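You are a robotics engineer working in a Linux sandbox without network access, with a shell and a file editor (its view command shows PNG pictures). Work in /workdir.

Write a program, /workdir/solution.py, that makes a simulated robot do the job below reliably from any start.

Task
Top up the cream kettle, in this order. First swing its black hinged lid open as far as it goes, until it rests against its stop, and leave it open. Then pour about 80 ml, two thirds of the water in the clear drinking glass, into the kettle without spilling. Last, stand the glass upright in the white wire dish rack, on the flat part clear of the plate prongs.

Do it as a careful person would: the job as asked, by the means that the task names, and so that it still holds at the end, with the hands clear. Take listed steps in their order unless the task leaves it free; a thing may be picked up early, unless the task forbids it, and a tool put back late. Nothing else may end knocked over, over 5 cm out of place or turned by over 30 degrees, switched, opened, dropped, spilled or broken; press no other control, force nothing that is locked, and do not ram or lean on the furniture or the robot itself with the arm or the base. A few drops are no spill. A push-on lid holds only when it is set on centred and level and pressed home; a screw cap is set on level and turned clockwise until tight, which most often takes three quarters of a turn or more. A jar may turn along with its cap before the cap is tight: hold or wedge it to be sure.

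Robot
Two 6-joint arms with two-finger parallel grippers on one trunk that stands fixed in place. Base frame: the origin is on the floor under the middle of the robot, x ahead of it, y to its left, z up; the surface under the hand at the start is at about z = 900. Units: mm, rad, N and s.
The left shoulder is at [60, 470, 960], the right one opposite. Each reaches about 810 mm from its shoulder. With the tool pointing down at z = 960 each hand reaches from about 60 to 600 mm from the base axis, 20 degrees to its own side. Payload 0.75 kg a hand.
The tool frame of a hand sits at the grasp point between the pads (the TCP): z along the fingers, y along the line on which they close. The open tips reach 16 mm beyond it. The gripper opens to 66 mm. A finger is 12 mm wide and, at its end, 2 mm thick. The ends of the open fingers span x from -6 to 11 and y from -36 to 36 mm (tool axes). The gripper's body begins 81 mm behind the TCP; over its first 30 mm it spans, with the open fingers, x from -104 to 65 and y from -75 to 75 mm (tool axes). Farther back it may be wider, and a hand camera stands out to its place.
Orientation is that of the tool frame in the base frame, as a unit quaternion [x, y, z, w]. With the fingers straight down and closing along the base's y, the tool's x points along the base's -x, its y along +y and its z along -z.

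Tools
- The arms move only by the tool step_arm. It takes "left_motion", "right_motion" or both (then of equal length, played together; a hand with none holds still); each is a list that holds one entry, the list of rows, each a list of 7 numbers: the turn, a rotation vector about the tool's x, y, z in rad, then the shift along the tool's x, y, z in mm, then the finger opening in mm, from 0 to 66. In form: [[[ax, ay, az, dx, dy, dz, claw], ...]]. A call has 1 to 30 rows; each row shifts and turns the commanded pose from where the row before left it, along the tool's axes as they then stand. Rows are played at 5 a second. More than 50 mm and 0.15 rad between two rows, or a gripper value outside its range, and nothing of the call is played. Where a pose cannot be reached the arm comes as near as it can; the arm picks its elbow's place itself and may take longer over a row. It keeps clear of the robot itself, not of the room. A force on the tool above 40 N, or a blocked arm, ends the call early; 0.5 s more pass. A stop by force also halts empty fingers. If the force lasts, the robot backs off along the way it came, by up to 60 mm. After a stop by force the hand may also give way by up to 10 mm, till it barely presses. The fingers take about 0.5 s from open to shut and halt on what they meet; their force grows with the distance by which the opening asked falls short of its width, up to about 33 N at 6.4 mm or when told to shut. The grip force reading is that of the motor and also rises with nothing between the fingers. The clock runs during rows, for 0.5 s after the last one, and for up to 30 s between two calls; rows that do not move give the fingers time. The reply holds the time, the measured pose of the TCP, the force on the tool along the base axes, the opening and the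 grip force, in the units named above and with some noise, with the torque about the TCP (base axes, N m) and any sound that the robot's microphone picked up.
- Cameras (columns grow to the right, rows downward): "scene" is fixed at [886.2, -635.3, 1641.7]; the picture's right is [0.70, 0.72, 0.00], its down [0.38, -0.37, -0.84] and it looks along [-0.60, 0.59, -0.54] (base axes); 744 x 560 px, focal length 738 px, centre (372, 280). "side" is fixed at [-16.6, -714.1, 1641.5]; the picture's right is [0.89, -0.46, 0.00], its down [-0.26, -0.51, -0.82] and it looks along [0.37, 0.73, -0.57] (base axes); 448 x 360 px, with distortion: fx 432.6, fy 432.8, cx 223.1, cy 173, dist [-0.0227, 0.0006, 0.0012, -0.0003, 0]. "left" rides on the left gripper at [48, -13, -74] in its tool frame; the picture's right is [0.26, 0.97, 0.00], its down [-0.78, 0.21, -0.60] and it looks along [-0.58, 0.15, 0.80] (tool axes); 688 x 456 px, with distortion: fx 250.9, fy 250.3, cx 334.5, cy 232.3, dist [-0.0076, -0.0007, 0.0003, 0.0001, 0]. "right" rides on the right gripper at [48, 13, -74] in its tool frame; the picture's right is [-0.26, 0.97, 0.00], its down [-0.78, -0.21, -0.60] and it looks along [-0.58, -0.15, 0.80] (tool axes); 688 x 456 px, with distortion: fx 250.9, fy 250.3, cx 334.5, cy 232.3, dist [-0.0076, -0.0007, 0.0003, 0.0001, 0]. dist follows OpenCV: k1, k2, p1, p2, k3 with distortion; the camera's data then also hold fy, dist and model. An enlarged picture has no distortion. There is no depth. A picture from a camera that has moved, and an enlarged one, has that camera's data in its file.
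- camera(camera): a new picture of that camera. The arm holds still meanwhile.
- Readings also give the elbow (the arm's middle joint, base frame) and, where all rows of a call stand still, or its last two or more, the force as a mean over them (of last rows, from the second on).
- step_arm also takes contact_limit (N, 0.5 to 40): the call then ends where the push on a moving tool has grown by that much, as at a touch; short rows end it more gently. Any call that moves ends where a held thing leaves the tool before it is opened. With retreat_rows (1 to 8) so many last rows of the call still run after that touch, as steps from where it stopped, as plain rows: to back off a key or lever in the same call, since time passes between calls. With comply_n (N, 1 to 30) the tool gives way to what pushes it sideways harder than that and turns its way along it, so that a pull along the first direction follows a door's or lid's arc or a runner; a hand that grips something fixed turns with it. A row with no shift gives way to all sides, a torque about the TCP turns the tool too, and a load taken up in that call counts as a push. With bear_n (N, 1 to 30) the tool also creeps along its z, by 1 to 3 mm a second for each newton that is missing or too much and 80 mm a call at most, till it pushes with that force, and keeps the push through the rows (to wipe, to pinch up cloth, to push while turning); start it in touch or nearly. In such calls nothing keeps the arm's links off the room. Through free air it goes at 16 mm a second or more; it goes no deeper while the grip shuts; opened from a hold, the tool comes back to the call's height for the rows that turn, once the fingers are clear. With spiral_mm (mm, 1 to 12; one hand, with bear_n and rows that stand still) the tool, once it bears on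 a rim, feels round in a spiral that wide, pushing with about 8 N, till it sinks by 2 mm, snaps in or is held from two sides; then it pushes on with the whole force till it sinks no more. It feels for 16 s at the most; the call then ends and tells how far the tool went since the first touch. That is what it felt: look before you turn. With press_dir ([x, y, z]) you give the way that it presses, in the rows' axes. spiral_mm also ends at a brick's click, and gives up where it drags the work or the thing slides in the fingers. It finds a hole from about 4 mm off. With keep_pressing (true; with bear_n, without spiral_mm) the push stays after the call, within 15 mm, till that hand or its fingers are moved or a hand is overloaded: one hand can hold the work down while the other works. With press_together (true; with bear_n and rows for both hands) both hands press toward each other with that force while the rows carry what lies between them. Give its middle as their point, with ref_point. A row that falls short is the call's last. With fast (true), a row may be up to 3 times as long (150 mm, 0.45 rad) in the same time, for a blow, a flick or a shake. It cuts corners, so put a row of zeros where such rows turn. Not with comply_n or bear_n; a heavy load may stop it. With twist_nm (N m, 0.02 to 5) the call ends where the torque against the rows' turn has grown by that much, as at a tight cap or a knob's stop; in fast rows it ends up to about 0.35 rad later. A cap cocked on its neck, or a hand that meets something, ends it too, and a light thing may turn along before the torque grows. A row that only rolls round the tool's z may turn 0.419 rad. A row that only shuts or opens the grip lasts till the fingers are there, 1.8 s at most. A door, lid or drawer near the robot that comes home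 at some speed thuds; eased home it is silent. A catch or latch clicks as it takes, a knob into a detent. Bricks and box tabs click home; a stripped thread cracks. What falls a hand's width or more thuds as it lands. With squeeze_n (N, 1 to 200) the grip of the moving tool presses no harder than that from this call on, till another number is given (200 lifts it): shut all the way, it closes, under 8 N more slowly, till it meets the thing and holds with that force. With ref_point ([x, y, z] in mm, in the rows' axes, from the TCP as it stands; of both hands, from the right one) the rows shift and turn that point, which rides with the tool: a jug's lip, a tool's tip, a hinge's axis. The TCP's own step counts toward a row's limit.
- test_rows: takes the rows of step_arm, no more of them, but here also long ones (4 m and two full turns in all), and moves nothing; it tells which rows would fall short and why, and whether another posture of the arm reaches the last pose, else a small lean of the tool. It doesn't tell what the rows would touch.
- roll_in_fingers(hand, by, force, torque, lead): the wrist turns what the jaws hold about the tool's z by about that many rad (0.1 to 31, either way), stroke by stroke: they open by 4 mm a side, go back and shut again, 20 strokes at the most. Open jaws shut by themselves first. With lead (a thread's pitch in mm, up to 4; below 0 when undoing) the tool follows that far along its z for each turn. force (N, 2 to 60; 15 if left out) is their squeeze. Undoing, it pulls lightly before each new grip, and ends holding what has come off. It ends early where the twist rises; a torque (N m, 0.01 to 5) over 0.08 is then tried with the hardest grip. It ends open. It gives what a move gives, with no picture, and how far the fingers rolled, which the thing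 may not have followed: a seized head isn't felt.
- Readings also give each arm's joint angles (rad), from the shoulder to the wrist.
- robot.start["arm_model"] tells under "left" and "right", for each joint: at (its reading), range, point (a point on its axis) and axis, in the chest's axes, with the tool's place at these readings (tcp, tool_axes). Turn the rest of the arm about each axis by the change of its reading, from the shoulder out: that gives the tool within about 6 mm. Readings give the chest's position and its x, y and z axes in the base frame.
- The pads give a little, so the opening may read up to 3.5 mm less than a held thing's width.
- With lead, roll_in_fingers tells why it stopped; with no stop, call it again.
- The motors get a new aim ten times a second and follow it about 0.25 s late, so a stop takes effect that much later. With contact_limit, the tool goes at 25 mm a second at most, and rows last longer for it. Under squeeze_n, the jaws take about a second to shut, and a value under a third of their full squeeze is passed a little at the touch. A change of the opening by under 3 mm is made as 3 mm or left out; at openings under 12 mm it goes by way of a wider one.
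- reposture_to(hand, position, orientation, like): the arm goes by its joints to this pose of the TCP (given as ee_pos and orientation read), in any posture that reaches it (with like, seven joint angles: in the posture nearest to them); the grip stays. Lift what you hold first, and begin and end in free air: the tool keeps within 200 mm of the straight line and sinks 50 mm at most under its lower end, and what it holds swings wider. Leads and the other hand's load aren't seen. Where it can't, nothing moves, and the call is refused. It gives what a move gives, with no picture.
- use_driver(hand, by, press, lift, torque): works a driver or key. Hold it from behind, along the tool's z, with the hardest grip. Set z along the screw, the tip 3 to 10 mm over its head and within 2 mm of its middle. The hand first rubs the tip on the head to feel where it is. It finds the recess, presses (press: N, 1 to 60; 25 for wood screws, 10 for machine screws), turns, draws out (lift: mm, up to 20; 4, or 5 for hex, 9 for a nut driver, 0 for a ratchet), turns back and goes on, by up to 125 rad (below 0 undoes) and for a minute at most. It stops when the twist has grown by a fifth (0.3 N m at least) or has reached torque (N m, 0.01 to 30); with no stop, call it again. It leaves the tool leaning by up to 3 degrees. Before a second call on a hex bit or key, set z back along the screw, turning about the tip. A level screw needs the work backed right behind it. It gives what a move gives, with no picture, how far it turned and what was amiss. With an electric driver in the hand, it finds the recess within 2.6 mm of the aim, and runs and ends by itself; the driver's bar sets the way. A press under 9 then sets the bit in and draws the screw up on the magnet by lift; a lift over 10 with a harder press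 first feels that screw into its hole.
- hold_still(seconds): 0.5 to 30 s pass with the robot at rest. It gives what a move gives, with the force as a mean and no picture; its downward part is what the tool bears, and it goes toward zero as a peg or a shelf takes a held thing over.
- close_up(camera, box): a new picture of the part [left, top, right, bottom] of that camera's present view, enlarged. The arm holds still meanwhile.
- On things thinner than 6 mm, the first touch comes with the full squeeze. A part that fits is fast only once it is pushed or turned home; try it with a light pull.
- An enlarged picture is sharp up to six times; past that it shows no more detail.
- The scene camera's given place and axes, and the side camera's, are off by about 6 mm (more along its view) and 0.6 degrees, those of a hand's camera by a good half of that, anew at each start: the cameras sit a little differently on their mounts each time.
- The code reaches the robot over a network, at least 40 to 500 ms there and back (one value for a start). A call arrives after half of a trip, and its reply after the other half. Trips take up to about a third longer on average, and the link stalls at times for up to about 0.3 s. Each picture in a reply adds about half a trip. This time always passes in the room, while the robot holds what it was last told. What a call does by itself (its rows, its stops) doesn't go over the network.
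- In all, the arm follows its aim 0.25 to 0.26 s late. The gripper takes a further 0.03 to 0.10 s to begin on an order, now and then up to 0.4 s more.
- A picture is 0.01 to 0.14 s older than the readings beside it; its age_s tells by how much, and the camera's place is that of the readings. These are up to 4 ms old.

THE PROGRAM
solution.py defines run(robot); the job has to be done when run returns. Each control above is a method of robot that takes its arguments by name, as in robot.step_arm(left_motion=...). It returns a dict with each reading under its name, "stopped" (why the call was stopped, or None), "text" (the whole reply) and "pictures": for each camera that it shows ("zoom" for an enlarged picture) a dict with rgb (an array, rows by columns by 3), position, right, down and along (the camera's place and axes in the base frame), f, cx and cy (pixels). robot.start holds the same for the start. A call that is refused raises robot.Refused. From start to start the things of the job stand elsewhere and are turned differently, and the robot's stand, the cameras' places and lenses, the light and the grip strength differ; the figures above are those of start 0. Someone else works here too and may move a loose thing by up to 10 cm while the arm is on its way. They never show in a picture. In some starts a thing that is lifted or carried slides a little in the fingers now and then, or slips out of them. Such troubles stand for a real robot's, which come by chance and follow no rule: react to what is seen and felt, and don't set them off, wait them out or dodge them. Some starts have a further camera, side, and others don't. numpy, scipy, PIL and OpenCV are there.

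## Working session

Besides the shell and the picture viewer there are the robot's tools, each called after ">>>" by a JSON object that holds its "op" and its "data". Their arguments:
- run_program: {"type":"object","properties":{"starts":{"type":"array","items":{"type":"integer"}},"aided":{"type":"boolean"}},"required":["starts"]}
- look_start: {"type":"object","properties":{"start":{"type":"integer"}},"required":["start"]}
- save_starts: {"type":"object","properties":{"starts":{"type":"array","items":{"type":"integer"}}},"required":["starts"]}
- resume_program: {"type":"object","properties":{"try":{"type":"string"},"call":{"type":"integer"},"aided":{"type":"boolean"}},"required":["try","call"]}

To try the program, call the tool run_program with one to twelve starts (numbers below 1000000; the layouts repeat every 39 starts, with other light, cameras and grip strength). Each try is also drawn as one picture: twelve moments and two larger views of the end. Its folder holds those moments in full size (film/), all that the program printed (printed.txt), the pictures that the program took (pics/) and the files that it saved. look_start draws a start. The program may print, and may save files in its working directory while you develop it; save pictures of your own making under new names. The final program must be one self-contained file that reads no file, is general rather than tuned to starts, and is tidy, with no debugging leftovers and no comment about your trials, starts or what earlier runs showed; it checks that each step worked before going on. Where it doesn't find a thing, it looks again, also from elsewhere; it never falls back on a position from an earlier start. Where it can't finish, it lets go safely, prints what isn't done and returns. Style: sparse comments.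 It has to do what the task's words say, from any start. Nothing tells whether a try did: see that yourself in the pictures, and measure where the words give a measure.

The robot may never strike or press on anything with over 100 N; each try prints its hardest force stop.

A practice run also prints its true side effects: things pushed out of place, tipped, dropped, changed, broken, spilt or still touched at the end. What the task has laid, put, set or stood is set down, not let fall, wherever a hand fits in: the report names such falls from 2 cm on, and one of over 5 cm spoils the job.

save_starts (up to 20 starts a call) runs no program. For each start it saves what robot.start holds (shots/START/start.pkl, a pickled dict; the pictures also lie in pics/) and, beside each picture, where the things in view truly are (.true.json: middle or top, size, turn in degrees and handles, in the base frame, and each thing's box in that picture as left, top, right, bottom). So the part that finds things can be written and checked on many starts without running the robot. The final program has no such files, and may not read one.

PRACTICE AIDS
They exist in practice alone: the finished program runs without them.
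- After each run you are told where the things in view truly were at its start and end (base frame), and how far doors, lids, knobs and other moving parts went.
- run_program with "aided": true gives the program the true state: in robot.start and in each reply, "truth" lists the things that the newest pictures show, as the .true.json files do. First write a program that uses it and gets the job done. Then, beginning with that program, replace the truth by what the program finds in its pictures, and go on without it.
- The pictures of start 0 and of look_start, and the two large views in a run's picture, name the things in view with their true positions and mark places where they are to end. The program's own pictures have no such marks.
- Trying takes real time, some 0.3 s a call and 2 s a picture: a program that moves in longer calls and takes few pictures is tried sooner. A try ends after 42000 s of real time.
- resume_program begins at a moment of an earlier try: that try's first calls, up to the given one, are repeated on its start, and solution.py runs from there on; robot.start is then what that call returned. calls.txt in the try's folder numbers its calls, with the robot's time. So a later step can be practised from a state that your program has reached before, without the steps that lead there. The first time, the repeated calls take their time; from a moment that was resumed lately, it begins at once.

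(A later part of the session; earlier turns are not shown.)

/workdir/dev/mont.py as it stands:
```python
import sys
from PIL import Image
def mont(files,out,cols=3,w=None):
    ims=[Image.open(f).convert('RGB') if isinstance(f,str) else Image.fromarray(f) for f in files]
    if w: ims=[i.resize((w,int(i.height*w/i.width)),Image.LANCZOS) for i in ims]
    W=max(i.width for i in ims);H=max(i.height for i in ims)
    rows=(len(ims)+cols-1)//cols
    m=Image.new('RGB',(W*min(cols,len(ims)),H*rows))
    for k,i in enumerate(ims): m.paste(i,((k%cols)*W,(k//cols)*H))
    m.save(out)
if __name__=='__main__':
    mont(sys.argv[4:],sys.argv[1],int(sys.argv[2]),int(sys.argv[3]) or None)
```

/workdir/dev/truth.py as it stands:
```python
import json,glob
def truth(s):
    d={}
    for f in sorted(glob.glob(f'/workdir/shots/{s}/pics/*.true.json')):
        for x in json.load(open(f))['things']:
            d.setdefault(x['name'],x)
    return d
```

View /workdir/dev/v.png

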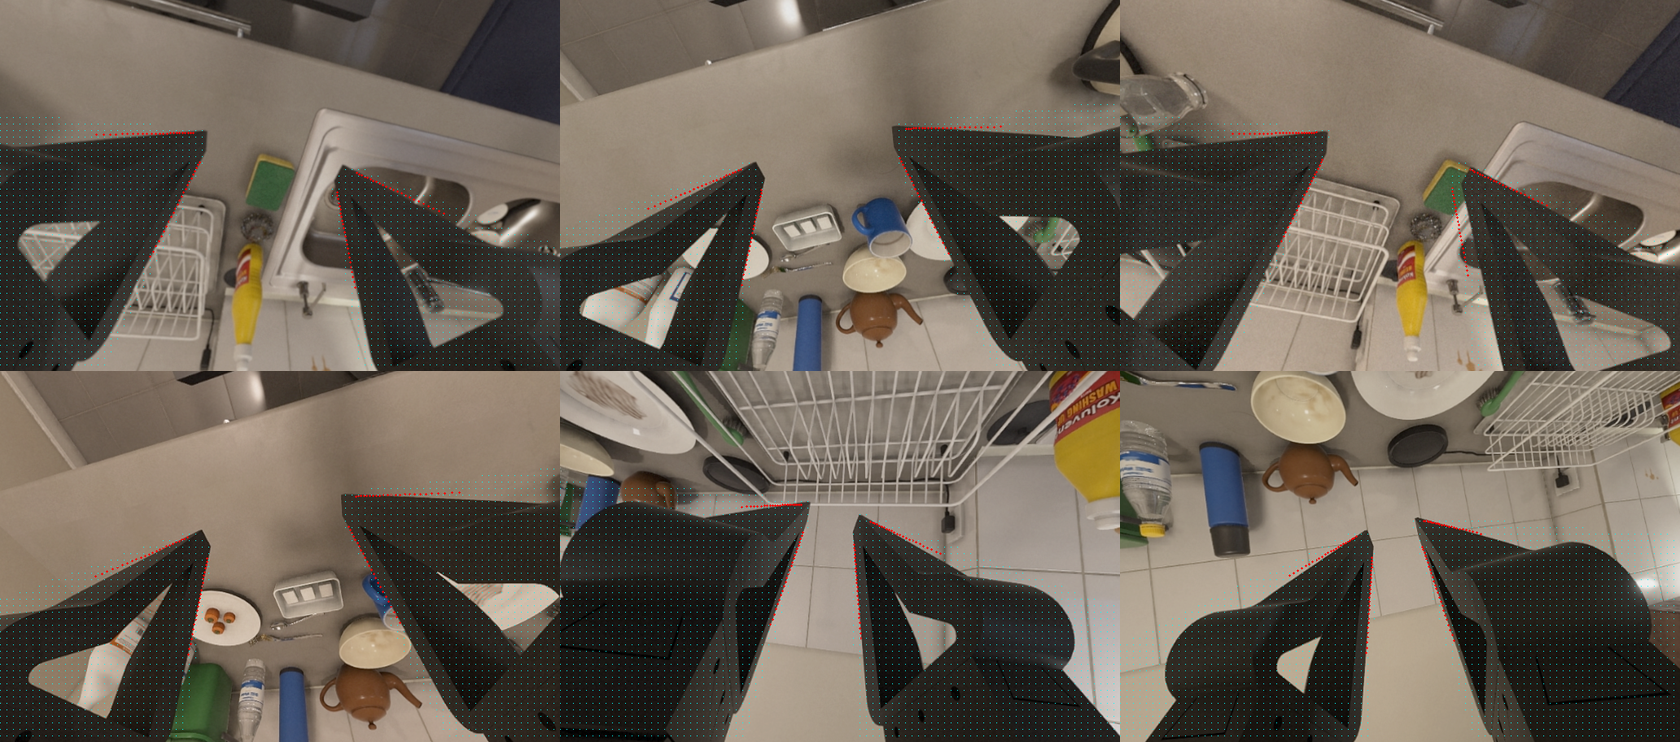

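```bash
cd /workdir; ls; ls src dev runs; wc -l src/*.py dev/*.py
```

```text
dev
pics
runs
shots
solution.py
src
start0
dev:
S.py
e1.py
e2.py
e3.py
err.pkl
err.py
errfit.py
fingercal.py
fit0.py
io_.py
kcal.py
kin.py
lib.py
m0.png
m12.png
m18.png
m24.png
m30.png
m36.png
m6.png
mont.py
rackcal.py
rect.py
sceneE.pkl
truth.py
v.png

runs:
003_start0
004_start12
004_start14
004_start3
004_start7
005_start7

src:
1_core.py
2_shapes.py
3_vision.py
  152 src/1_core.py
  223 src/2_shapes.py
  311 src/3_vision.py
   22 dev/S.py
   27 dev/e1.py
   24 dev/e2.py
   28 dev/e3.py
   50 dev/err.py
   18 dev/errfit.py
   36 dev/fingercal.py
   42 dev/fit0.py
   15 dev/io_.py
   49 dev/kcal.py
    9 dev/kin.py
   43 dev/lib.py
   12 dev/mont.py
   32 dev/rackcal.py
   12 dev/rect.py
    7 dev/truth.py
 1112 total
```

```bash
cd /workdir; cat src/1_core.py src/2_shapes.py
```

```text
"""Top up the kettle: open its lid, pour two thirds of the glass into it, stand the glass in the rack.

Wire models of the kettle, the glass, the rack and the fingers are fitted to the pictures. One filter
keeps their places together with the errors of the arms and cameras. Units are mm, rad and ml.
"""
import itertools

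import cv2
import numpy as np
from scipy.ndimage import maximum_filter
from scipy.spatial.transform import Rotation

rad = np.radians
COUNTER = 900.0
EX, EY, EZ = np.eye(3)


class Trouble(Exception):
    """A step could not be finished."""


# ---------------------------------------------------------------- geometry

def norm(v):
    return np.linalg.norm(v, axis=-1)


def unit(v):
    v = np.asarray(v, float)
    return v / np.maximum(norm(v), 1e-9)[..., None]


def wrap(angle):
    return (angle + np.pi) % (2 * np.pi) - np.pi


def vec(*parts):
    return np.stack(np.broadcast_arrays(*parts), -1).astype(float)


def grid(*axes):
    return np.stack(np.meshgrid(*axes, indexing="ij"), -1).reshape(-1, len(axes))


def spin(axis, angle):
    """Poses turned about the x, y or z axis."""
    angle = np.asarray(angle, float)
    i, j = (axis + 1) % 3, (axis + 2) % 3
    T = np.zeros(angle.shape + (4, 4))
    T[..., axis, axis] = T[..., 3, 3] = 1
    T[..., i, i] = T[..., j, j] = np.cos(angle)
    T[..., j, i] = np.sin(angle)
    T[..., i, j] = -np.sin(angle)
    return T


def shift(t):
    t = np.asarray(t, float)
    T = np.zeros(t.shape[:-1] + (4, 4)) + np.eye(4)
    T[..., :3, 3] = t
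    return T


def twist(v):
    """Poses from a rotation vector and a shift."""
    v = np.asarray(v, float)
    T = shift(v[..., 3:])
    T[..., :3, :3] = Rotation.from_rotvec(v[..., :3].reshape(-1, 3)).as_matrix().reshape(T.shape[:-2] + (3, 3))
    return T


def untwist(T):
    turn = Rotation.from_matrix(T[..., :3, :3].reshape(-1, 3, 3)).as_rotvec()
    return np.concatenate([turn.reshape(T.shape[:-2] + (3,)), T[..., :3, 3]], -1)


inv = np.linalg.inv


def place(T, points):
    return points @ np.swapaxes(T[..., :3, :3], -1, -2) + T[..., None, :3, 3]


def aim(point, heading, pitch, roll=0.0):
    """Tool pose with the fingers on a compass heading, pitched down from level."""
    return shift(point) @ spin(2, heading) @ spin(1, np.pi / 2 + np.asarray(pitch)) @ spin(2, roll)


def bearing(v):
    return np.arctan2(v[..., 1], v[..., 0])


# ---------------------------------------------------------------- arm kinematics

SHOULDER = {"left": np.array([60.0, 470, 960]), "right": np.array([60.0, -470, 960])}
JOINT_SIGN = {"left": np.array([-1, 1, 1, -1, 1, -1]), "right": np.ones(6)}
JOINT_LOW = np.array([-2.9, -1.7, 0.45, -2.8, -1.7, -2.85])
JOINT_HIGH = np.array([2.9, 1.13, 3.0, 2.8, 2.08, 2.85])
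UPPER_ARM, FOREARM, HAND, ELBOW_KINK = 306.0, 300.0, 200.0, 0.196


def links(side, q):
    """Elbow, wrist centre and tool pose for joint angles."""
    q = np.moveaxis(q, -1, 0)
    base = shift(SHOULDER[side]) @ spin(2, q[0])
    elbow = base @ spin(1, q[1] + ELBOW_KINK) @ shift(UPPER_ARM * EZ)
    wrist = elbow @ spin(1, q[2] - ELBOW_KINK) @ shift(FOREARM * EZ)
    tool = wrist @ spin(2, q[3]) @ spin(1, q[4]) @ spin(2, q[5]) @ shift(HAND * EZ)
    return elbow[..., :3, 3], wrist[..., :3, 3], tool


def forward(side, q):
    return links(side, q)[2]


def inverse(side, T):
    """Elbow-up joint angles with the forearm rolled as little as possible; out of reach, the elbow is straight."""
    w = T[..., :3, 3] - HAND * T[..., :3, 2] - SHOULDER[side]
    yaw = bearing(w)
    bend = np.arccos(np.clip((norm(w) ** 2 - UPPER_ARM ** 2 - FOREARM ** 2) / (2 * UPPER_ARM * FOREARM), -1, 1))
    lean = np.arctan2(norm(w[..., :2]), w[..., 2]) - np.arctan2(FOREARM * np.sin(bend), UPPER_ARM + FOREARM * np.cos(bend))
    M = spin(1, -lean - bend) @ spin(2, -yaw) @ T
    roll = np.arctan2(M[..., 1, 2], M[..., 0, 2])
    q = vec(yaw, lean - ELBOW_KINK, bend + ELBOW_KINK, roll, np.arccos(np.clip(M[..., 2, 2], -1, 1)),
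            np.arctan2(M[..., 2, 1], -M[..., 2, 0]))
    straight = q[..., 4] < 0.01
    q[..., 3] = np.where(straight, 0, roll)
    q[..., 5] = np.where(straight, np.arctan2(M[..., 1, 0], M[..., 0, 0]), q[..., 5])
    return np.where((abs(q[..., 3]) > np.pi / 2)[..., None], flipped(q), q)


def flipped(q):
    """The other wrist posture for the same tool pose."""
    return wrap(q * [1, 1, 1, 1, -1, 1] + [0, 0, 0, np.pi, 0, np.pi])


def follow(side, path, start=None):
    """Joint angles along tool poses (last axis before the pose), keeping the wrist posture continuous."""
    q = inverse(side, path)
    last = q[..., 0, :] if start is None else start
    for i in range(q.shape[-2]):
        options = np.stack([q[..., i, :], flipped(q[..., i, :])])
        options = last + wrap(options - last)
        gaps = norm(options - last)
        last = q[..., i, :] = np.where((gaps[1] < gaps[0])[..., None], options[1], options[0])
    return q


def joint_room(q):
    return np.minimum(q - JOINT_LOW, JOINT_HIGH - q).min(-1)


# ---------------------------------------------------------------- shapes
# Kettle frame: on the counter under its axis, x toward the handle. Rack frame: flat part at x < 0.

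KETTLE_Z = np.array([0, 25, 110, 185, 196.0])
KETTLE_R = np.array([79, 78.5, 69.2, 60.4, 60])
KETTLE_TOP, KETTLE_MOUTH = 196.0, 54.0
HANDLE = np.array([[64, 0, 176], [99, 0, 179], [116, 0, 169], [122, 0, 156], [125, 0, 110], [127.5, 0, 66],
                   [116, 0, 45], [84, 0, 37.0]])
SWITCH = np.array([[70, -85, 22.0]])
HINGE = np.array([61.5, 0, 199])
KNOB = np.array([-13, 0, 222.0])
LID_R, LID_CUT, LID_OPEN = 58.7, -43.5, rad(82)

GLASS_Z = np.array([0, 5, 12, 22, 30, 40, 50, 60, 70, 85, 100, 112.0])
GLASS_R = np.array([24.5, 26, 25, 22.8, 23.5, 26, 28, 29.2, 29.6, 29.6, 29.3, 28.8])
GLASS_H, RIM_R, WALL, GLASS_FLOOR = 112.0, 28.1, 1.8, 12.0

RACK_RAILS = [(157, 207, 126, 6), (155, 205, 77, 4), (151.6, 201.5, 26, 5)]
RACK_WIRES = [-175, -145, -95, -65, -35, -5, 25, 55, 85, 115, 145, 175]
RACK_SPINES = [-87.6, -2.7, 100]
RACK_FLOOR, PRONG_TOP = 27.5, 96.0

BRIGHT_LINE, DARK_LINE, STEP, ANY_STEP = range(4)


def marks(points, along, kind, width=0.0, bright=0.0):
    """Rows of point, tangent, direction of the brighter side, kind and line width."""
    n = len(points)
    return np.column_stack([points, np.broadcast_to(unit(along), (n, 3)), np.broadcast_to(bright, (n, 3)),
                            np.full(n, kind), np.full(n, width)])


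def moved(T, m):
    R = T[:3, :3].T
    return np.column_stack([place(T, m[:, :3]), m[:, 3:6] @ R, m[:, 6:9] @ R, m[:, 9:]])


def line(a, b, n, *style):
    return marks(np.linspace(a, b, n), np.subtract(b, a), *style)


def ring(r, z, angles, kind, width=0.0, outward=0.0, upward=0.0):
    c, s = np.cos(angles), np.sin(angles)
    return marks(vec(r * c, r * s, z), vec(-s, c, 0), kind, width, vec(outward * c, outward * s, upward))


def flanks(eye, r, z, kind, width=0.0):
    """The two outlines of a turned body as seen from the eye."""
    slope = np.gradient(r, z)
    cosine = (r + slope * (eye[2] - z)) / max(norm(eye[:2]), 1)
    sides = []
    for sign in (1, -1):
        a = bearing(eye) + sign * np.arccos(np.clip(cosine, -1, 1))
        c, s = np.cos(a), np.sin(a)
        sides.append(marks(vec(r * c, r * s, z), vec(slope * c, slope * s, 1), kind, width)[abs(cosine) < 0.9])
    return np.vstack(sides)


def polyline(corners, n):
    t = np.linspace(0, len(corners) - 1, n)
    return vec(*[np.interp(t, range(len(corners)), c) for c in corners.T])


def lid_pose(angle):
    return shift(HINGE) @ spin(1, angle) @ shift(-HINGE)


def kettle_body_marks(eye):
    around = rad(np.arange(0, 360, 6))
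    near = around[np.cos(around - bearing(eye)) > 0.15]
    z = np.arange(25, 186, 7.0)
    return np.vstack([ring(78.9, 15.2, near, STEP, upward=1), ring(78.9, 2.6, near, STEP, upward=-1),
                      flanks(eye, np.interp(z, KETTLE_Z, KETTLE_R), z, ANY_STEP),
                      ring(59.4, 191, near[abs(near - np.pi) > 0.8], STEP, upward=-1)])


def handle_marks(eye):
    centre = polyline(HANDLE, 26)[1:-1]
    along = np.gradient(centre, axis=0)
    out = unit(np.cross(along, eye - centre))
    clear = abs((unit(along) * unit(eye - centre)).sum(1)) < 0.85
    return np.vstack([marks(centre + 11.5 * s * out, along, STEP, 0, s * out)[clear] for s in (1, -1)])


def lid_marks(eye, raised):
    around = rad(np.r_[20:140:5, 225:345:5])
    if not raised:
        return ring(LID_R, 198.7, around[np.cos(around - bearing(eye)) < 0.15], STEP, outward=1)
    return np.vstack([ring(LID_R, 199, around, STEP, outward=1),
                      line([LID_CUT, -34, 200], [LID_CUT, 34, 200], 14, STEP, 0, -EX)])


def glass_marks(eye):
    z = np.arange(36, 108, 3.0)
    around = rad(np.arange(0, 360, 5))
    near = around[np.cos(around - bearing(eye)) > 0.3]
    return np.vstack([ring(RIM_R, GLASS_H - 0.8, around, DARK_LINE, 1.6),
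                      flanks(eye, np.interp(z, GLASS_Z, GLASS_R) - 0.6, z, DARK_LINE, 1.2),
                      ring(GLASS_R[0], 0.5, near, ANY_STEP)])


def rack_marks():
    parts = []
    for (a, b, z, d), s in itertools.product(RACK_RAILS, (1, -1)):
        parts += [line([s * a, -180, z], [s * a, 180, z], 20, BRIGHT_LINE, d),
                  line([-130, s * b, z], [130, s * b, z], 14, BRIGHT_LINE, d)]
    for y in RACK_WIRES:
        parts.append(line([-135, y, 26], [135, y, 26], 8, BRIGHT_LINE, 3))
        parts += [line([s * 152, y, 45], [s * 155, y, 112], 3, BRIGHT_LINE, 3) for s in (1, -1)]
        if -100 < y < 120:
            parts.append(line([25, y, 93.6], [75, y, 93.6], 3, BRIGHT_LINE, 3))
    return np.vstack(parts + [line([x, -190, 22], [x, 190, 22], 14, BRIGHT_LINE, 3.5) for x in RACK_SPINES])


RACK_MARKS = rack_marks()

# One finger in the tool frame, y counted from its pad: tip and root of the inner and the outer edge.
FINGER_EDGES = np.array([[-1.5, 0, 16], [-17, 4, -25], [10.5, 2, 16], [21, 15, -20.0]])
FINGER_HULL = np.array([[-2, 0, 16], [11, 0, 16], [11, 2.5, 16], [-28, 5, -50], [-28, 28, -50], [31, 5, -47],
                        [34, 5, -60], [34, 29, -60], [31, 29, -45], [-25, 5, -76], [-25, 29, -76], [30, 5, -76]])


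def both_fingers(points, opening):
    return [(points + [0, opening / 2, 0]) * [1, s, 1] for s in (1, -1)]


def finger_marks(opening):
    parts = []
    for s, (a, b, c, d) in zip((1, -1), both_fingers(FINGER_EDGES, opening)):
        parts += [line(a + (b - a) * 0.04, b, 24, STEP, 0, -s * EY), line(c + (d - c) * 0.08, d, 24, STEP, 0, EX + s * EY)]
    return np.vstack(parts)


def hand_balls(side, opening):
    """The hand as balls (x, y, z, radius) in the tool frame; the first six are the finger ends."""
    tips = [[4, 1, 10, 6], [3, 2, 0, 8], [3, 4, -11, 10]]
    roots = [[x * k, y, z, r] for y, z, r, k in ((9, -24, 11, 9), (14, -40, 13, 14), (16, -56, 14, 17), (16, -70, 14, 14))
             for x in (-1, 1.1)]
    balls = [[x, s * (y + opening / 2), z, r] for part in (tips, roots) for x, y, z, r in part for s in (1, -1)]
    balls += [[x, y, -90, 18] for x in (-10, 10) for y in (-64, -42, -20, 0, 20, 42, 64)]
    lens = -13 if side == "left" else 13
    balls += [[55, lens, -84, 14], [33, lens, -87, 10], [-12, 0, -112, 32], [-50, 0, -122, 18]]
    balls += [[x, y, z, 22] for x, z in ((-96, -113), (-78, -122)) for y in (-9, 9)]
    return np.array(balls + [[0, 0, z, 36] for z in (-145, -175, -205)], float)


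GLASS_BALLS = np.array([[(r - 5) * np.cos(a), (r - 5) * np.sin(a), z, 6]
                        for z, r in ((5, 26), (25, 24), (45, 27), (60, 29.5), (75, 29.6), (90, 29.6), (107, 29))
                        for a in rad(np.arange(0, 360, 45))])


def arm_balls(side, q, opening, load=None):
    """Centres and radii of the balls that cover an arm, and the glass that it holds at the pose `load`."""
    elbow, wrist, tool = links(side, q)
    balls = hand_balls(side, opening)
    if load is not None:
        balls = np.vstack([balls, np.column_stack([place(load, GLASS_BALLS[:, :3]), GLASS_BALLS[:, 3]])])
    t = np.linspace(0, 1, 8)[:, None]
    centres = [place(tool, balls[:, :3]), wrist[..., None, :] + t * (elbow - wrist)[..., None, :],
               elbow[..., None, :] + t[1:6] * (SHOULDER[side] - elbow)[..., None, :]]
    return np.concatenate(centres, -2), np.r_[balls[:, 3], np.full(13, 38.0)]


def outside(*gaps):
    """Signed distance to a box-like solid from the gaps along its axes."""
    gaps = np.stack(np.broadcast_arrays(*gaps), -1)
    return norm(np.maximum(gaps, 0)) + np.minimum(gaps.max(-1), 0)


def kettle_distance(p):
    x, y, z = np.moveaxis(p, -1, 0)
    body = outside(np.hypot(x, y) - np.interp(z, KETTLE_Z, KETTLE_R), z - KETTLE_TOP - 1)
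    spout = outside(np.hypot(x + 62, y) - 20, abs(z - 180) - 17)
    grip = outside(abs(x - 90) - 38, abs(y) - 1, abs(z - 108) - 71) - 11
    return np.minimum(np.minimum(body, spout), np.minimum(grip, norm(p - SWITCH[0]) - 30))


def lid_distance(p, angle, knob=True):
    p = p - HINGE
    c, s = np.cos(angle), np.sin(angle)
    p = vec(c * p[..., 0] - s * p[..., 2], p[..., 1], s * p[..., 0] + c * p[..., 2]) + HINGE
    r = norm(p[..., :2])
    disc = outside(r - LID_R, LID_CUT - p[..., 0], p[..., 2] - np.interp(r, [0, 30, 59], [208, 206, 201]), 194 - p[..., 2])
    return np.minimum(disc, norm(p - KNOB) - 13) if knob else disc


def glass_distance(p):
    return outside(norm(p[..., :2]) - GLASS_R.max(), p[..., 2] - GLASS_H)


def rack_distance(p):
    x, y, z = np.moveaxis(p, -1, 0)
    fence = outside(abs(outside(abs(x) - 136, abs(y) - 186) - 19) - 5, z - 129)
    prongs = outside(abs(x - 49) - 54, abs(y - 10) - 107, z - PRONG_TOP)
    return np.minimum(np.minimum(fence, prongs), outside(abs(x) - 168, abs(y) - 223, z - RACK_FLOOR))


def glass_cells():
    """The inside of the glass as points of one cubic millimetre times `size` cubed."""
    size = 1.5
    across = np.arange(-30, 30, size) + size / 2
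    p = grid(across, across, np.arange(GLASS_FLOOR + size / 2, GLASS_H, size))
    return p[norm(p[:, :2]) < np.interp(p[:, 2], GLASS_Z, GLASS_R) - WALL], size ** 3 / 1000


CELLS, CELL_ML = glass_cells()


def volume_at(level):
    return np.clip((level - CELLS[:, 2]) / 1.5 + 0.5, 0, 1).sum() * CELL_ML


def volume_kept(tilt):
    """What the glass holds when it is tilted that far."""
    down = np.array([np.sin(tilt), 0, -np.cos(tilt)])
    return np.clip((CELLS - [GLASS_R[-1] - WALL, 0, GLASS_H]) @ down / 1.5 + 0.5, 0, 1).sum() * CELL_ML


def tilt_keeping(volume):
    tilts = rad(np.arange(100, 10, -2.0))
    return np.interp(volume, [volume_kept(t) for t in tilts], tilts)
```

```bash
cd /workdir; cat src/3_vision.py dev/S.py dev/fingercal.py
```

```text
# ---------------------------------------------------------------- pictures

def sample(image, u):
    """Image values at pixel positions of any shape."""
    flat = u.reshape(-1, 2).astype(np.float32)
    flat = np.pad(flat, ((0, -len(flat) % 1024), (0, 0))).reshape(-1, 1024, 2)
    values = cv2.remap(image, flat, None, cv2.INTER_LINEAR, borderMode=cv2.BORDER_REPLICATE)
    return values.reshape((-1,) + image.shape[2:])[:u[..., 0].size].reshape(u.shape[:-1] + image.shape[2:])


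def camera_pose(picture):
    U, _, V = np.linalg.svd(np.column_stack([picture["right"], picture["down"], picture["along"]]))
    T = shift(picture["position"])
    T[:3, :3] = U @ V
    return T


class View:
    """A picture without distortion, with the joint angles and openings of both arms at its time."""

    def __init__(self, camera, picture, joints, openings):
        self.camera, self.joints, self.openings = camera, joints, openings
        self.told = camera_pose(picture)
        self.f, self.centre = picture["f"], np.array([picture["cx"], picture["cy"]])
        self.rgb = np.ascontiguousarray(picture["rgb"])
        if picture.get("dist") is not None:
            K = np.array([[self.f, 0, self.centre[0]], [0, self.f, self.centre[1]], [0, 0, 1]])
            lens = K.copy()
            lens[1, 1] = picture.get("fy", self.f)
            self.rgb = cv2.undistort(self.rgb, lens, np.array(picture["dist"], float), None, K)
        self.size = np.array(self.rgb.shape[1::-1])
        grey = self.rgb.astype(np.float32).mean(2)
        self.log = np.log(cv2.GaussianBlur(grey, (0, 0), 0.7) + 0.1 * np.percentile(grey, 75) + 1)
        self.slopes = {}

    def pixels(self, p):
        return self.centre + self.f * p[..., :2] / np.maximum(p[..., 2:], 1)

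    def shows(self, p, border=4):
        u = self.pixels(p)
        return (p[..., 2] > 25) & (u > border).all(-1) & (u < self.size - border).all(-1)

    def normals(self, p, along, bright):
        """Pixel positions of marks and their normals, which point to the brighter side."""
        u = self.pixels(p)
        t = unit(self.pixels(p + along) - u)
        n = np.stack([-t[..., 1], t[..., 0]], -1)
        return u, n * np.where(((self.pixels(p + bright) - u) * n).sum(-1) < 0, -1, 1)[..., None]

    def support(self, poses, m, blur):
        """How well marks lie on lines and edges, for many poses in the camera's frame."""
        if blur not in self.slopes:
            gy, gx = np.gradient(cv2.GaussianBlur(self.log, (0, 0), blur) * blur)
            (hxy, hxx), hyy = np.gradient(gx * blur), np.gradient(gy * blur)[0]
            self.slopes[blur] = np.dstack([gx, gy]), np.dstack([hxx, hxy, hyy])
        scores, kind = [], m[:, 9]
        for T in np.array_split(poses, 1 + len(poses) * len(m) // 200000):
            R = np.swapaxes(T[:, :3, :3], 1, 2)
            p = place(T, m[:, :3])
            u, n = self.normals(p, m[:, 3:6] @ R, m[:, 6:9] @ R)
            step = (sample(self.slopes[blur][0], u) * n).sum(-1)
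            bend = (sample(self.slopes[blur][1], u) * vec(n[..., 0] ** 2, 2 * n[..., 0] * n[..., 1], n[..., 1] ** 2)).sum(-1)
            response = np.choose(kind.astype(int), [-bend / 0.04, bend / 0.02, step / 0.12, abs(step) / 0.08])
            scores.append((np.tanh(response) * self.shows(p)).mean(1))
        return np.concatenate(scores)

    def match(self, m, reach):
        """For marks in the camera's frame: the best fitting pixel within reach, the normal, and a weight."""
        u, n = self.normals(m[:, :3], m[:, 3:6], m[:, 6:9])
        t = np.stack([n[:, 1], -n[:, 0]], -1)[:, None]
        half = m[:, 10:] * self.f / np.maximum(m[:, 2:3], 1) / 2
        s = np.arange(-reach, reach + 0.1, 0.5)

        def profile(offset):
            at = u[:, None] + (s + offset)[..., None] * n[:, None]
            return sample(self.log, np.stack([at - 1.5 * t, at, at + 1.5 * t])).mean(0)

        middle = (profile(0.4 * half) + profile(-0.4 * half)) / 2
        a, b = profile(half + 1.3), profile(-half - 1.3)
        high, low = np.maximum(a, b), np.minimum(a, b)
        response = np.choose(m[:, 9:10].astype(int), [middle - 0.7 * high - 0.3 * low, 0.7 * low + 0.3 * high - middle,
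                                                      a - b, high - low])
        best = (np.minimum(response, 0.2 + 0.2 * response) * np.exp(-0.5 * (s / reach) ** 2)).argmax(1)
        best, rows = np.clip(best, 1, len(s) - 2), np.arange(len(m))
        before, peak, after = (response[rows, best + k] for k in (-1, 0, 1))
        offset = s[best] + 0.5 * np.clip(0.5 * (before - after) / np.minimum(before - 2 * peak + after, -1e-6), -1, 1)
        return u + offset[:, None] * n, n, np.clip((peak - 0.025) / 0.08, 0, 1)


# ---------------------------------------------------------------- what is known of the room and the robot

SPREADS = {"left": np.r_[rad([0.9, 0.5, 0.5, 3, 1.6, 2.3]), 5, 5, 4], "left lens": np.r_[rad([0.35] * 3), 4, 4, 4],
           "scene": np.r_[rad([0.5] * 3), 6, 6, 10], "jitter": np.r_[rad([0.08] * 3), 0.4, 0.4, 0.4],
           "kettle": np.array([15, 15, rad(10)]), "lid": np.array([1e-4]), "glass": np.array([15.0, 15]),
           "rack": np.array([15, 15, rad(2)]), "held": np.r_[rad([0.7, 2, 0.01]), 1.5, 0.5, 2]}
SPREADS.update({"right": SPREADS["left"], "right lens": SPREADS["left lens"], "side": SPREADS["scene"]})
SLOT = {name: slice(end - len(SPREADS[name]), end)
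        for name, end in zip(SPREADS, np.cumsum([len(s) for s in SPREADS.values()]))}
ROUGHNESS = {"kettle": 0.7, "lid": 1.0, "glass": 0.4, "held": 0.4, "rack": 0.3, "fingers": 0.2}


class World:
    """Mean and covariance of the arms' and cameras' errors and of the things' places."""

    def __init__(self):
        spread = np.concatenate(list(SPREADS.values()))
        self.x, self.P = np.zeros(len(spread)), np.diag(spread ** 2)
        self.known = set()
        self.grip = None  # pose of the glass in the left tool frame as it was grasped

    def __getitem__(self, name):
        return self.x[SLOT[name]]

    def copy(self):
        other = World()
        other.x, other.P, other.known, other.grip = self.x.copy(), self.P.copy(), set(self.known), self.grip
        return other

    def adopt(self, other):
        self.x, self.P, self.known = other.x, other.P, other.known

    def reset(self, name, value=0.0, spread=None):
        k = SLOT[name]
        self.x[k], self.P[k], self.P[:, k] = value, 0, 0
        self.P[k, k] = np.diag(np.square(SPREADS[name] if spread is None else spread))
        self.known.add(name)

    def loosen(self, name, spread):
        self.P[SLOT[name], SLOT[name]] += np.diag(np.square(spread))

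    def tool(self, side, q, x=None):
        """True tool pose at these joint readings."""
        e = (self.x if x is None else x)[..., SLOT[side]]
        return shift(e[..., 6:]) @ forward(side, q + e[..., :6])

    def load(self, x=None):
        """Pose of the held glass in the tool frame; it shifts about the point where it is gripped."""
        if self.grip is None:
            return None
        centre = shift(inv(self.grip)[2, 3] * EZ)
        return self.grip @ centre @ twist((self.x if x is None else x)[..., SLOT["held"]]) @ inv(centre)

    def pose(self, name, view=None, x=None):
        x = self.x if x is None else x
        if name == "fingers":
            return self.tool(view.camera, view.joints[view.camera], x)
        if name == "held":
            return self.tool("left", view.joints["left"], x) @ self.load(x)
        if name == "lid":
            return self.pose("kettle", view, x) @ lid_pose(x[..., SLOT["lid"]][..., 0])
        v = x[..., SLOT[name]]
        return shift(vec(v[..., 0], v[..., 1], COUNTER)) @ spin(2, v[..., 2] if v.shape[-1] > 2 else 0)

    def eye(self, view, x=None):
        """True pose of the camera."""
        x = self.x if x is None else x
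        side = view.camera
        if side not in SHOULDER:
            return view.told @ twist(x[..., SLOT[side]])
        q = view.joints[side]
        return self.tool(side, q, x) @ inv(forward(side, q)) @ view.told @ twist(x[..., SLOT[side + " lens"]])

    def relative(self, view, names, x):
        """Poses of things in the camera's frame."""
        eye = inv(self.eye(view, x))
        shaken = twist(x[..., SLOT["jitter"]]) @ eye
        on_hand = {"fingers"} | ({"held"} if view.camera == "left" else set())
        return np.stack([(eye if name in on_hand else shaken) @ self.pose(name, view, x) for name in names], -3)

    def hidden(self, view, points, name):
        """Which points are behind the kettle, an arm or the camera's own fingers."""
        camera = self.eye(view)
        eye = camera[:3, 3]
        rays, length = unit(eye - points), norm(eye - points)
        hidden = np.zeros(len(points), bool)
        if "kettle" in self.known:
            steps = np.arange(6, 600, 7.0)
            p = place(inv(self.pose("kettle")), points[:, None] + steps[:, None] * rays[:, None])
            inside = (norm(p[..., :2]) < np.interp(p[..., 2], KETTLE_Z, KETTLE_R) - 2) & (p[..., 2] < KETTLE_TOP)
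            if name != "lid":
                inside |= lid_distance(p, self["lid"][0]) < (0 if name == "kettle" else 3)
            hidden |= (inside & (steps < length[:, None])).any(1)
        for side in SHOULDER:
            if side == view.camera:
                hidden |= self.behind_fingers(view, camera, points)
                continue
            centres, radii = arm_balls(side, view.joints[side] + self[side][:6], view.openings[side])
            offset = centres + self[side][6:] - points[:, None]
            depth = (offset * rays[:, None]).sum(-1)
            hidden |= ((depth > 0) & (depth < length[:, None]) & (norm(offset) ** 2 - depth ** 2 < radii ** 2)).any(1)
        return hidden

    def behind_fingers(self, view, camera, points):
        mask = np.zeros(view.log.shape, np.uint8)
        T = inv(camera) @ self.pose("fingers", view)
        for hull in both_fingers(FINGER_HULL, view.openings[view.camera]):
            p = place(T, np.linspace(hull[:, None], hull[None], 8).reshape(-1, 3))
            cv2.fillConvexPoly(mask, cv2.convexHull(view.pixels(p[p[:, 2] > 4]).astype(np.int32)), 1)
        return sample(cv2.dilate(mask, np.ones((9, 9), np.uint8)), view.pixels(place(inv(camera), points))) > 0

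    def visible_marks(self, view, name):
        """The marks of a thing that this picture should show, in the thing's own frame."""
        T, camera = self.pose(name, view), self.eye(view)
        eye = (inv(T) @ camera)[:3, 3]
        if name == "fingers":
            return finger_marks(view.openings[view.camera])
        if name == "rack":
            m = RACK_MARKS
        elif name == "kettle":
            m = np.vstack([kettle_body_marks(eye), handle_marks(eye)])
        elif name == "lid":
            m = lid_marks(eye, self["lid"][0] > 0.15)
        else:
            m = glass_marks(eye)
        m = m[view.shows(place(inv(camera) @ T, m[:, :3]))]
        return m[~self.hidden(view, place(T, m[:, :3]), name)] if len(m) else m

    def fitted(self, view, names, tries=6):
        """A copy that has taken in the picture, with the share of each thing's marks that lie on their edges."""
        result = self.copy()
        result.reset("jitter")
        fit = Fit(result, view, names)
        if not fit.names:
            return result, {}
        best = max((fit.refine(z, reach) for z, reach in fit.guesses(tries)), key=lambda r: r[0])
        _, z, shares, information = fit.refine(best[1], 3)
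        result.x = fit.x + fit.L @ z
        result.P = fit.L @ inv(information) @ fit.L.T
        return result, shares


class Fit:
    """Fits things to one picture; z counts in standard deviations from what was known before."""

    def __init__(self, world, view, names):
        self.world, self.view, self.wanted = world, view, names
        self.x = world.x.copy()
        values, axes = np.linalg.eigh(world.P / np.outer(*[np.sqrt(np.diag(world.P))] * 2))
        self.L = np.sqrt(np.diag(world.P))[:, None] * axes * np.sqrt(np.maximum(values, 1e-12))
        self.linearise(np.zeros(len(self.x)))

    def linearise(self, z):
        self.world.x = x = self.x + self.L @ z
        seen = {name: self.world.visible_marks(self.view, name) for name in self.wanted}
        self.names = [name for name in self.wanted if len(seen[name]) >= 12]
        self.marks = [seen[name] for name in self.names]
        if self.names:
            T = self.world.relative(self.view, self.names, np.vstack([x, x + 1e-3 * self.L.T]))
            turn = untwist(T[1:] @ inv(T[0]))[..., :3]
            self.J = np.concatenate([turn, T[1:, :, :3, 3] - T[0, :, :3, 3]], -1).transpose(1, 2, 0) / 1e-3

    def seen(self, z):
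        """All marks in the camera's frame, and how their pixels move with z."""
        poses = self.world.relative(self.view, self.names, self.x + self.L @ z)
        parts, slopes = [moved(T, m) for T, m in zip(poses, self.marks)], []
        for T, m, J in zip(poses, parts, self.J):
            p = m[:, :3]
            dp = np.cross(J[:3].T, (p - T[:3, 3])[:, None]) + J[3:].T
            depth = np.maximum(p[:, 2], 25)[:, None, None]
            slopes.append(self.view.f / depth * (dp[..., :2] - dp[..., 2:] * p[:, None, :2] / depth))
        return np.vstack(parts), np.vstack(slopes)

    def guesses(self, count):
        """Starting points from a coarse search along the least certain directions."""
        zero = np.zeros(len(self.x))
        _, G = self.seen(zero)
        _, size, axes = np.linalg.svd(G.transpose(0, 2, 1).reshape(-1, len(zero)) / np.sqrt(len(G)), full_matrices=False)
        size = size[:4][size[:4] > 1.5]
        if not len(size):
            return [(zero, 5)]
        step = 3.0
        while np.prod(2 * np.ceil(2.8 * size / step) + 1) > 12000:
            step *= 1.15
        ranges = [np.arange(-np.ceil(2.8 * s / step), np.ceil(2.8 * s / step) + 1) * step / s for s in size]
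        z = grid(*ranges) @ axes[:len(size)]
        poses = self.world.relative(self.view, self.names, self.x + z @ self.L.T)
        thin = 1 + len(G) // 220
        score = sum(self.view.support(poses[:, k], m[::thin], round(0.5 * step, 1)) * len(m) / len(G)
                    for k, m in enumerate(self.marks)) - 0.002 * norm(z) ** 2
        return [(z[i], 1.5 * step) for i in peaks(score.reshape([len(r) for r in ranges]), count)] + [(zero, 8)]

    def refine(self, z, reach):
        names = self.names
        self.linearise(z)
        if not self.names:
            self.linearise(0 * z)
            return -np.inf, 0 * z, dict.fromkeys(names, 0.0), np.eye(len(z))
        owner = np.repeat(np.arange(len(self.names)), [len(m) for m in self.marks])
        rough = np.array([ROUGHNESS[name] for name in self.names])[owner]
        for reach in np.geomspace(reach, 3, 6 if reach > 3 else 3):
            m, G = self.seen(z)
            sigma = np.hypot(0.5, rough * self.view.f / np.maximum(m[:, 2], 25))
            found, n, weight = self.view.match(m, np.ceil(max(reach, 2 * np.median(sigma))))
            weight = weight * self.view.shows(m[:, :3])
            A = (G * n[:, None]).sum(-1)
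            gap = ((found - self.view.pixels(m[:, :3])) * n).sum(1) + A @ z
            for scale in (reach / 2, reach / 3, reach / 4):
                w = weight / (1 + ((gap - A @ z) / np.maximum(scale, sigma)) ** 2) ** 2 / (2 * sigma) ** 2
                information = np.eye(len(z)) + (A.T * w) @ A
                z = np.linalg.solve(information, (A.T * w) @ gap)
        good = weight * np.exp(-0.5 * ((gap - A @ z) / (1.2 * sigma)) ** 2)
        shares = {name: good[owner == k].mean() for k, name in enumerate(self.names)}
        return (good - 0.2).sum() - 0.5 * z @ z, z, shares, information


def peaks(score, count):
    """Flat indices of the highest local maxima."""
    top = np.flatnonzero(score == maximum_filter(score, 3))
    return top[np.argsort(-score.flat[top])[:count]]


import glob,pickle,json,time,sys
sys.path.insert(0,'/workdir/dev')
for _f in sorted(glob.glob('/workdir/src/*.py')): exec(compile(open(_f).read(),_f,'exec'))
from truth import truth
from mont import mont
np.set_printoptions(precision=2,suppress=True,linewidth=170)
def myq(side,r): return np.array(r[side+'_joint angles'])[[0,1,3,4,5,6]]*JOINT_SIGN[side]
def sview(st,cam,pic=None): return View(cam,pic or st['pictures'][cam],{s:myq(s,st) for s in SHOULDER},{s:st[s+'_gripper_width'] for s in SHOULDER})
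def start(s): return pickle.load(open(f'/workdir/shots/{s}/start.pkl','rb'))
def loadpic(f):
    p=json.load(open(f+'.json')); p['rgb']=cv2.imread(f+'.png')[:,:,::-1].copy(); return p
def overlay(w,v,names,k=1,gamma=.75):
    im=cv2.resize((255*(v.rgb/255)**gamma).astype(np.uint8),None,fx=k,fy=k,interpolation=cv2.INTER_CUBIC)
    for n in names:
        m=w.visible_marks(v,n); T=w.relative(v,[n],w.x)[0]
        for u in (v.pixels(place(T,m[:,:3]))+.5)*k-.5:
            if abs(u).max()<5000: cv2.circle(im,(int(round(u[0])),int(round(u[1]))),1,(255,0,0) if n!='lid' else (0,255,0),-1)
    return im
def trueworld(s):
    t=truth(s); a=rad(t['kettle']['yaw']); c=np.array(t['kettle lid']['centre'][:2])-3*np.array([np.cos(a),np.sin(a)])
    r=t['rack']['top'] if 'rack' in t else [595,t['mug']['centre'][1]+635,0]
    return dict(kettle=np.r_[c,a],glass=np.array(t['drinking glass']['centre'][:2]),rack=np.array([r[0]+83,r[1],0]))
from S import *
from scipy.optimize import least_squares
import S
log,pics=pickle.load(open('runs/005_start7/log.pkl','rb'))
items=[]
for s in range(39):
    st=start(s)
    for side in SHOULDER: items.append(((s,side),sview(st,side)))
for (side,w,_,pic),lg in zip(pics[2:],log[4:]):
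    items.append(((7,side),sview(lg[3],side,pic)))
keys=sorted(set(k for k,v in items)); lens={k:np.zeros(6) for k in keys}
for it in range(3):
    data=[]
    for k,v in items:
        w=World(); w2,sh=w.fitted(v,['fingers'],3)
        if sh.get('fingers',0)<(.25 if it==0 else .5): continue
        lens[k]=w2[k[1]+' lens'].copy()
        m=moved(w2.relative(v,['fingers'],w2.x)[0],finger_marks(v.openings[v.camera])); data.append((k,v)+v.match(m,6 if it==0 else 3)+(inv(v.told)@forward(v.camera,v.joints[v.camera]),sh['fingers']))
    ks=sorted(set(d[0] for d in data)); E0=FINGER_EDGES.copy()
    def res(p):
        FINGER_EDGES[:,:2]=p[:8].reshape(4,2); l=p[8:].reshape(-1,3); o=[]
        for k,v,q,n,wt,T,_ in data:
            o.append(((v.pixels(place(T,finger_marks(v.openings[v.camera])[:,:3])-l[ks.index(k)])-q)*n).sum(1)*wt)
        return np.concatenate(o+[p[8:]/3.5*2,(p[:8]-E0[:,:2].ravel())/5])
    r=least_squares(res,np.r_[E0[:,:2].ravel(),np.ravel([lens[k][3:] for k in ks])],loss='soft_l1',f_scale=.5,max_nfev=4); res(r.x); l=r.x[8:].reshape(-1,3)
    print(len(data),np.mean([d[-1] for d in data]).round(2),FINGER_EDGES.tolist(),l.mean(0),l.std(0))
for s in (7,12,14):
    for side in SHOULDER:
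        if (s,side) in ks: v=sview(start(s),side); print(s,side,(inv(forward(side,v.joints[side]))@v.told)[:3,:3]@l[ks.index((s,side))])
ims=[]
for k,v in items[0:4]+items[-6:-4]:
    w2,sh=World().fitted(v,['fingers'],3); im=overlay(w2,v,['fingers']); g=grid(np.arange(0,688,8),np.arange(0,456,8)); cam=w2.eye(v)
    h=w2.behind_fingers(v,cam,place(cam,np.c_[(g-v.centre)/v.f*300,np.full(len(g),300)]))
    for u in g[h]: im[u[1],u[0]]=(0,255,255)
    ims.append(im)
mont(ims,'dev/v.png',3,560)
```

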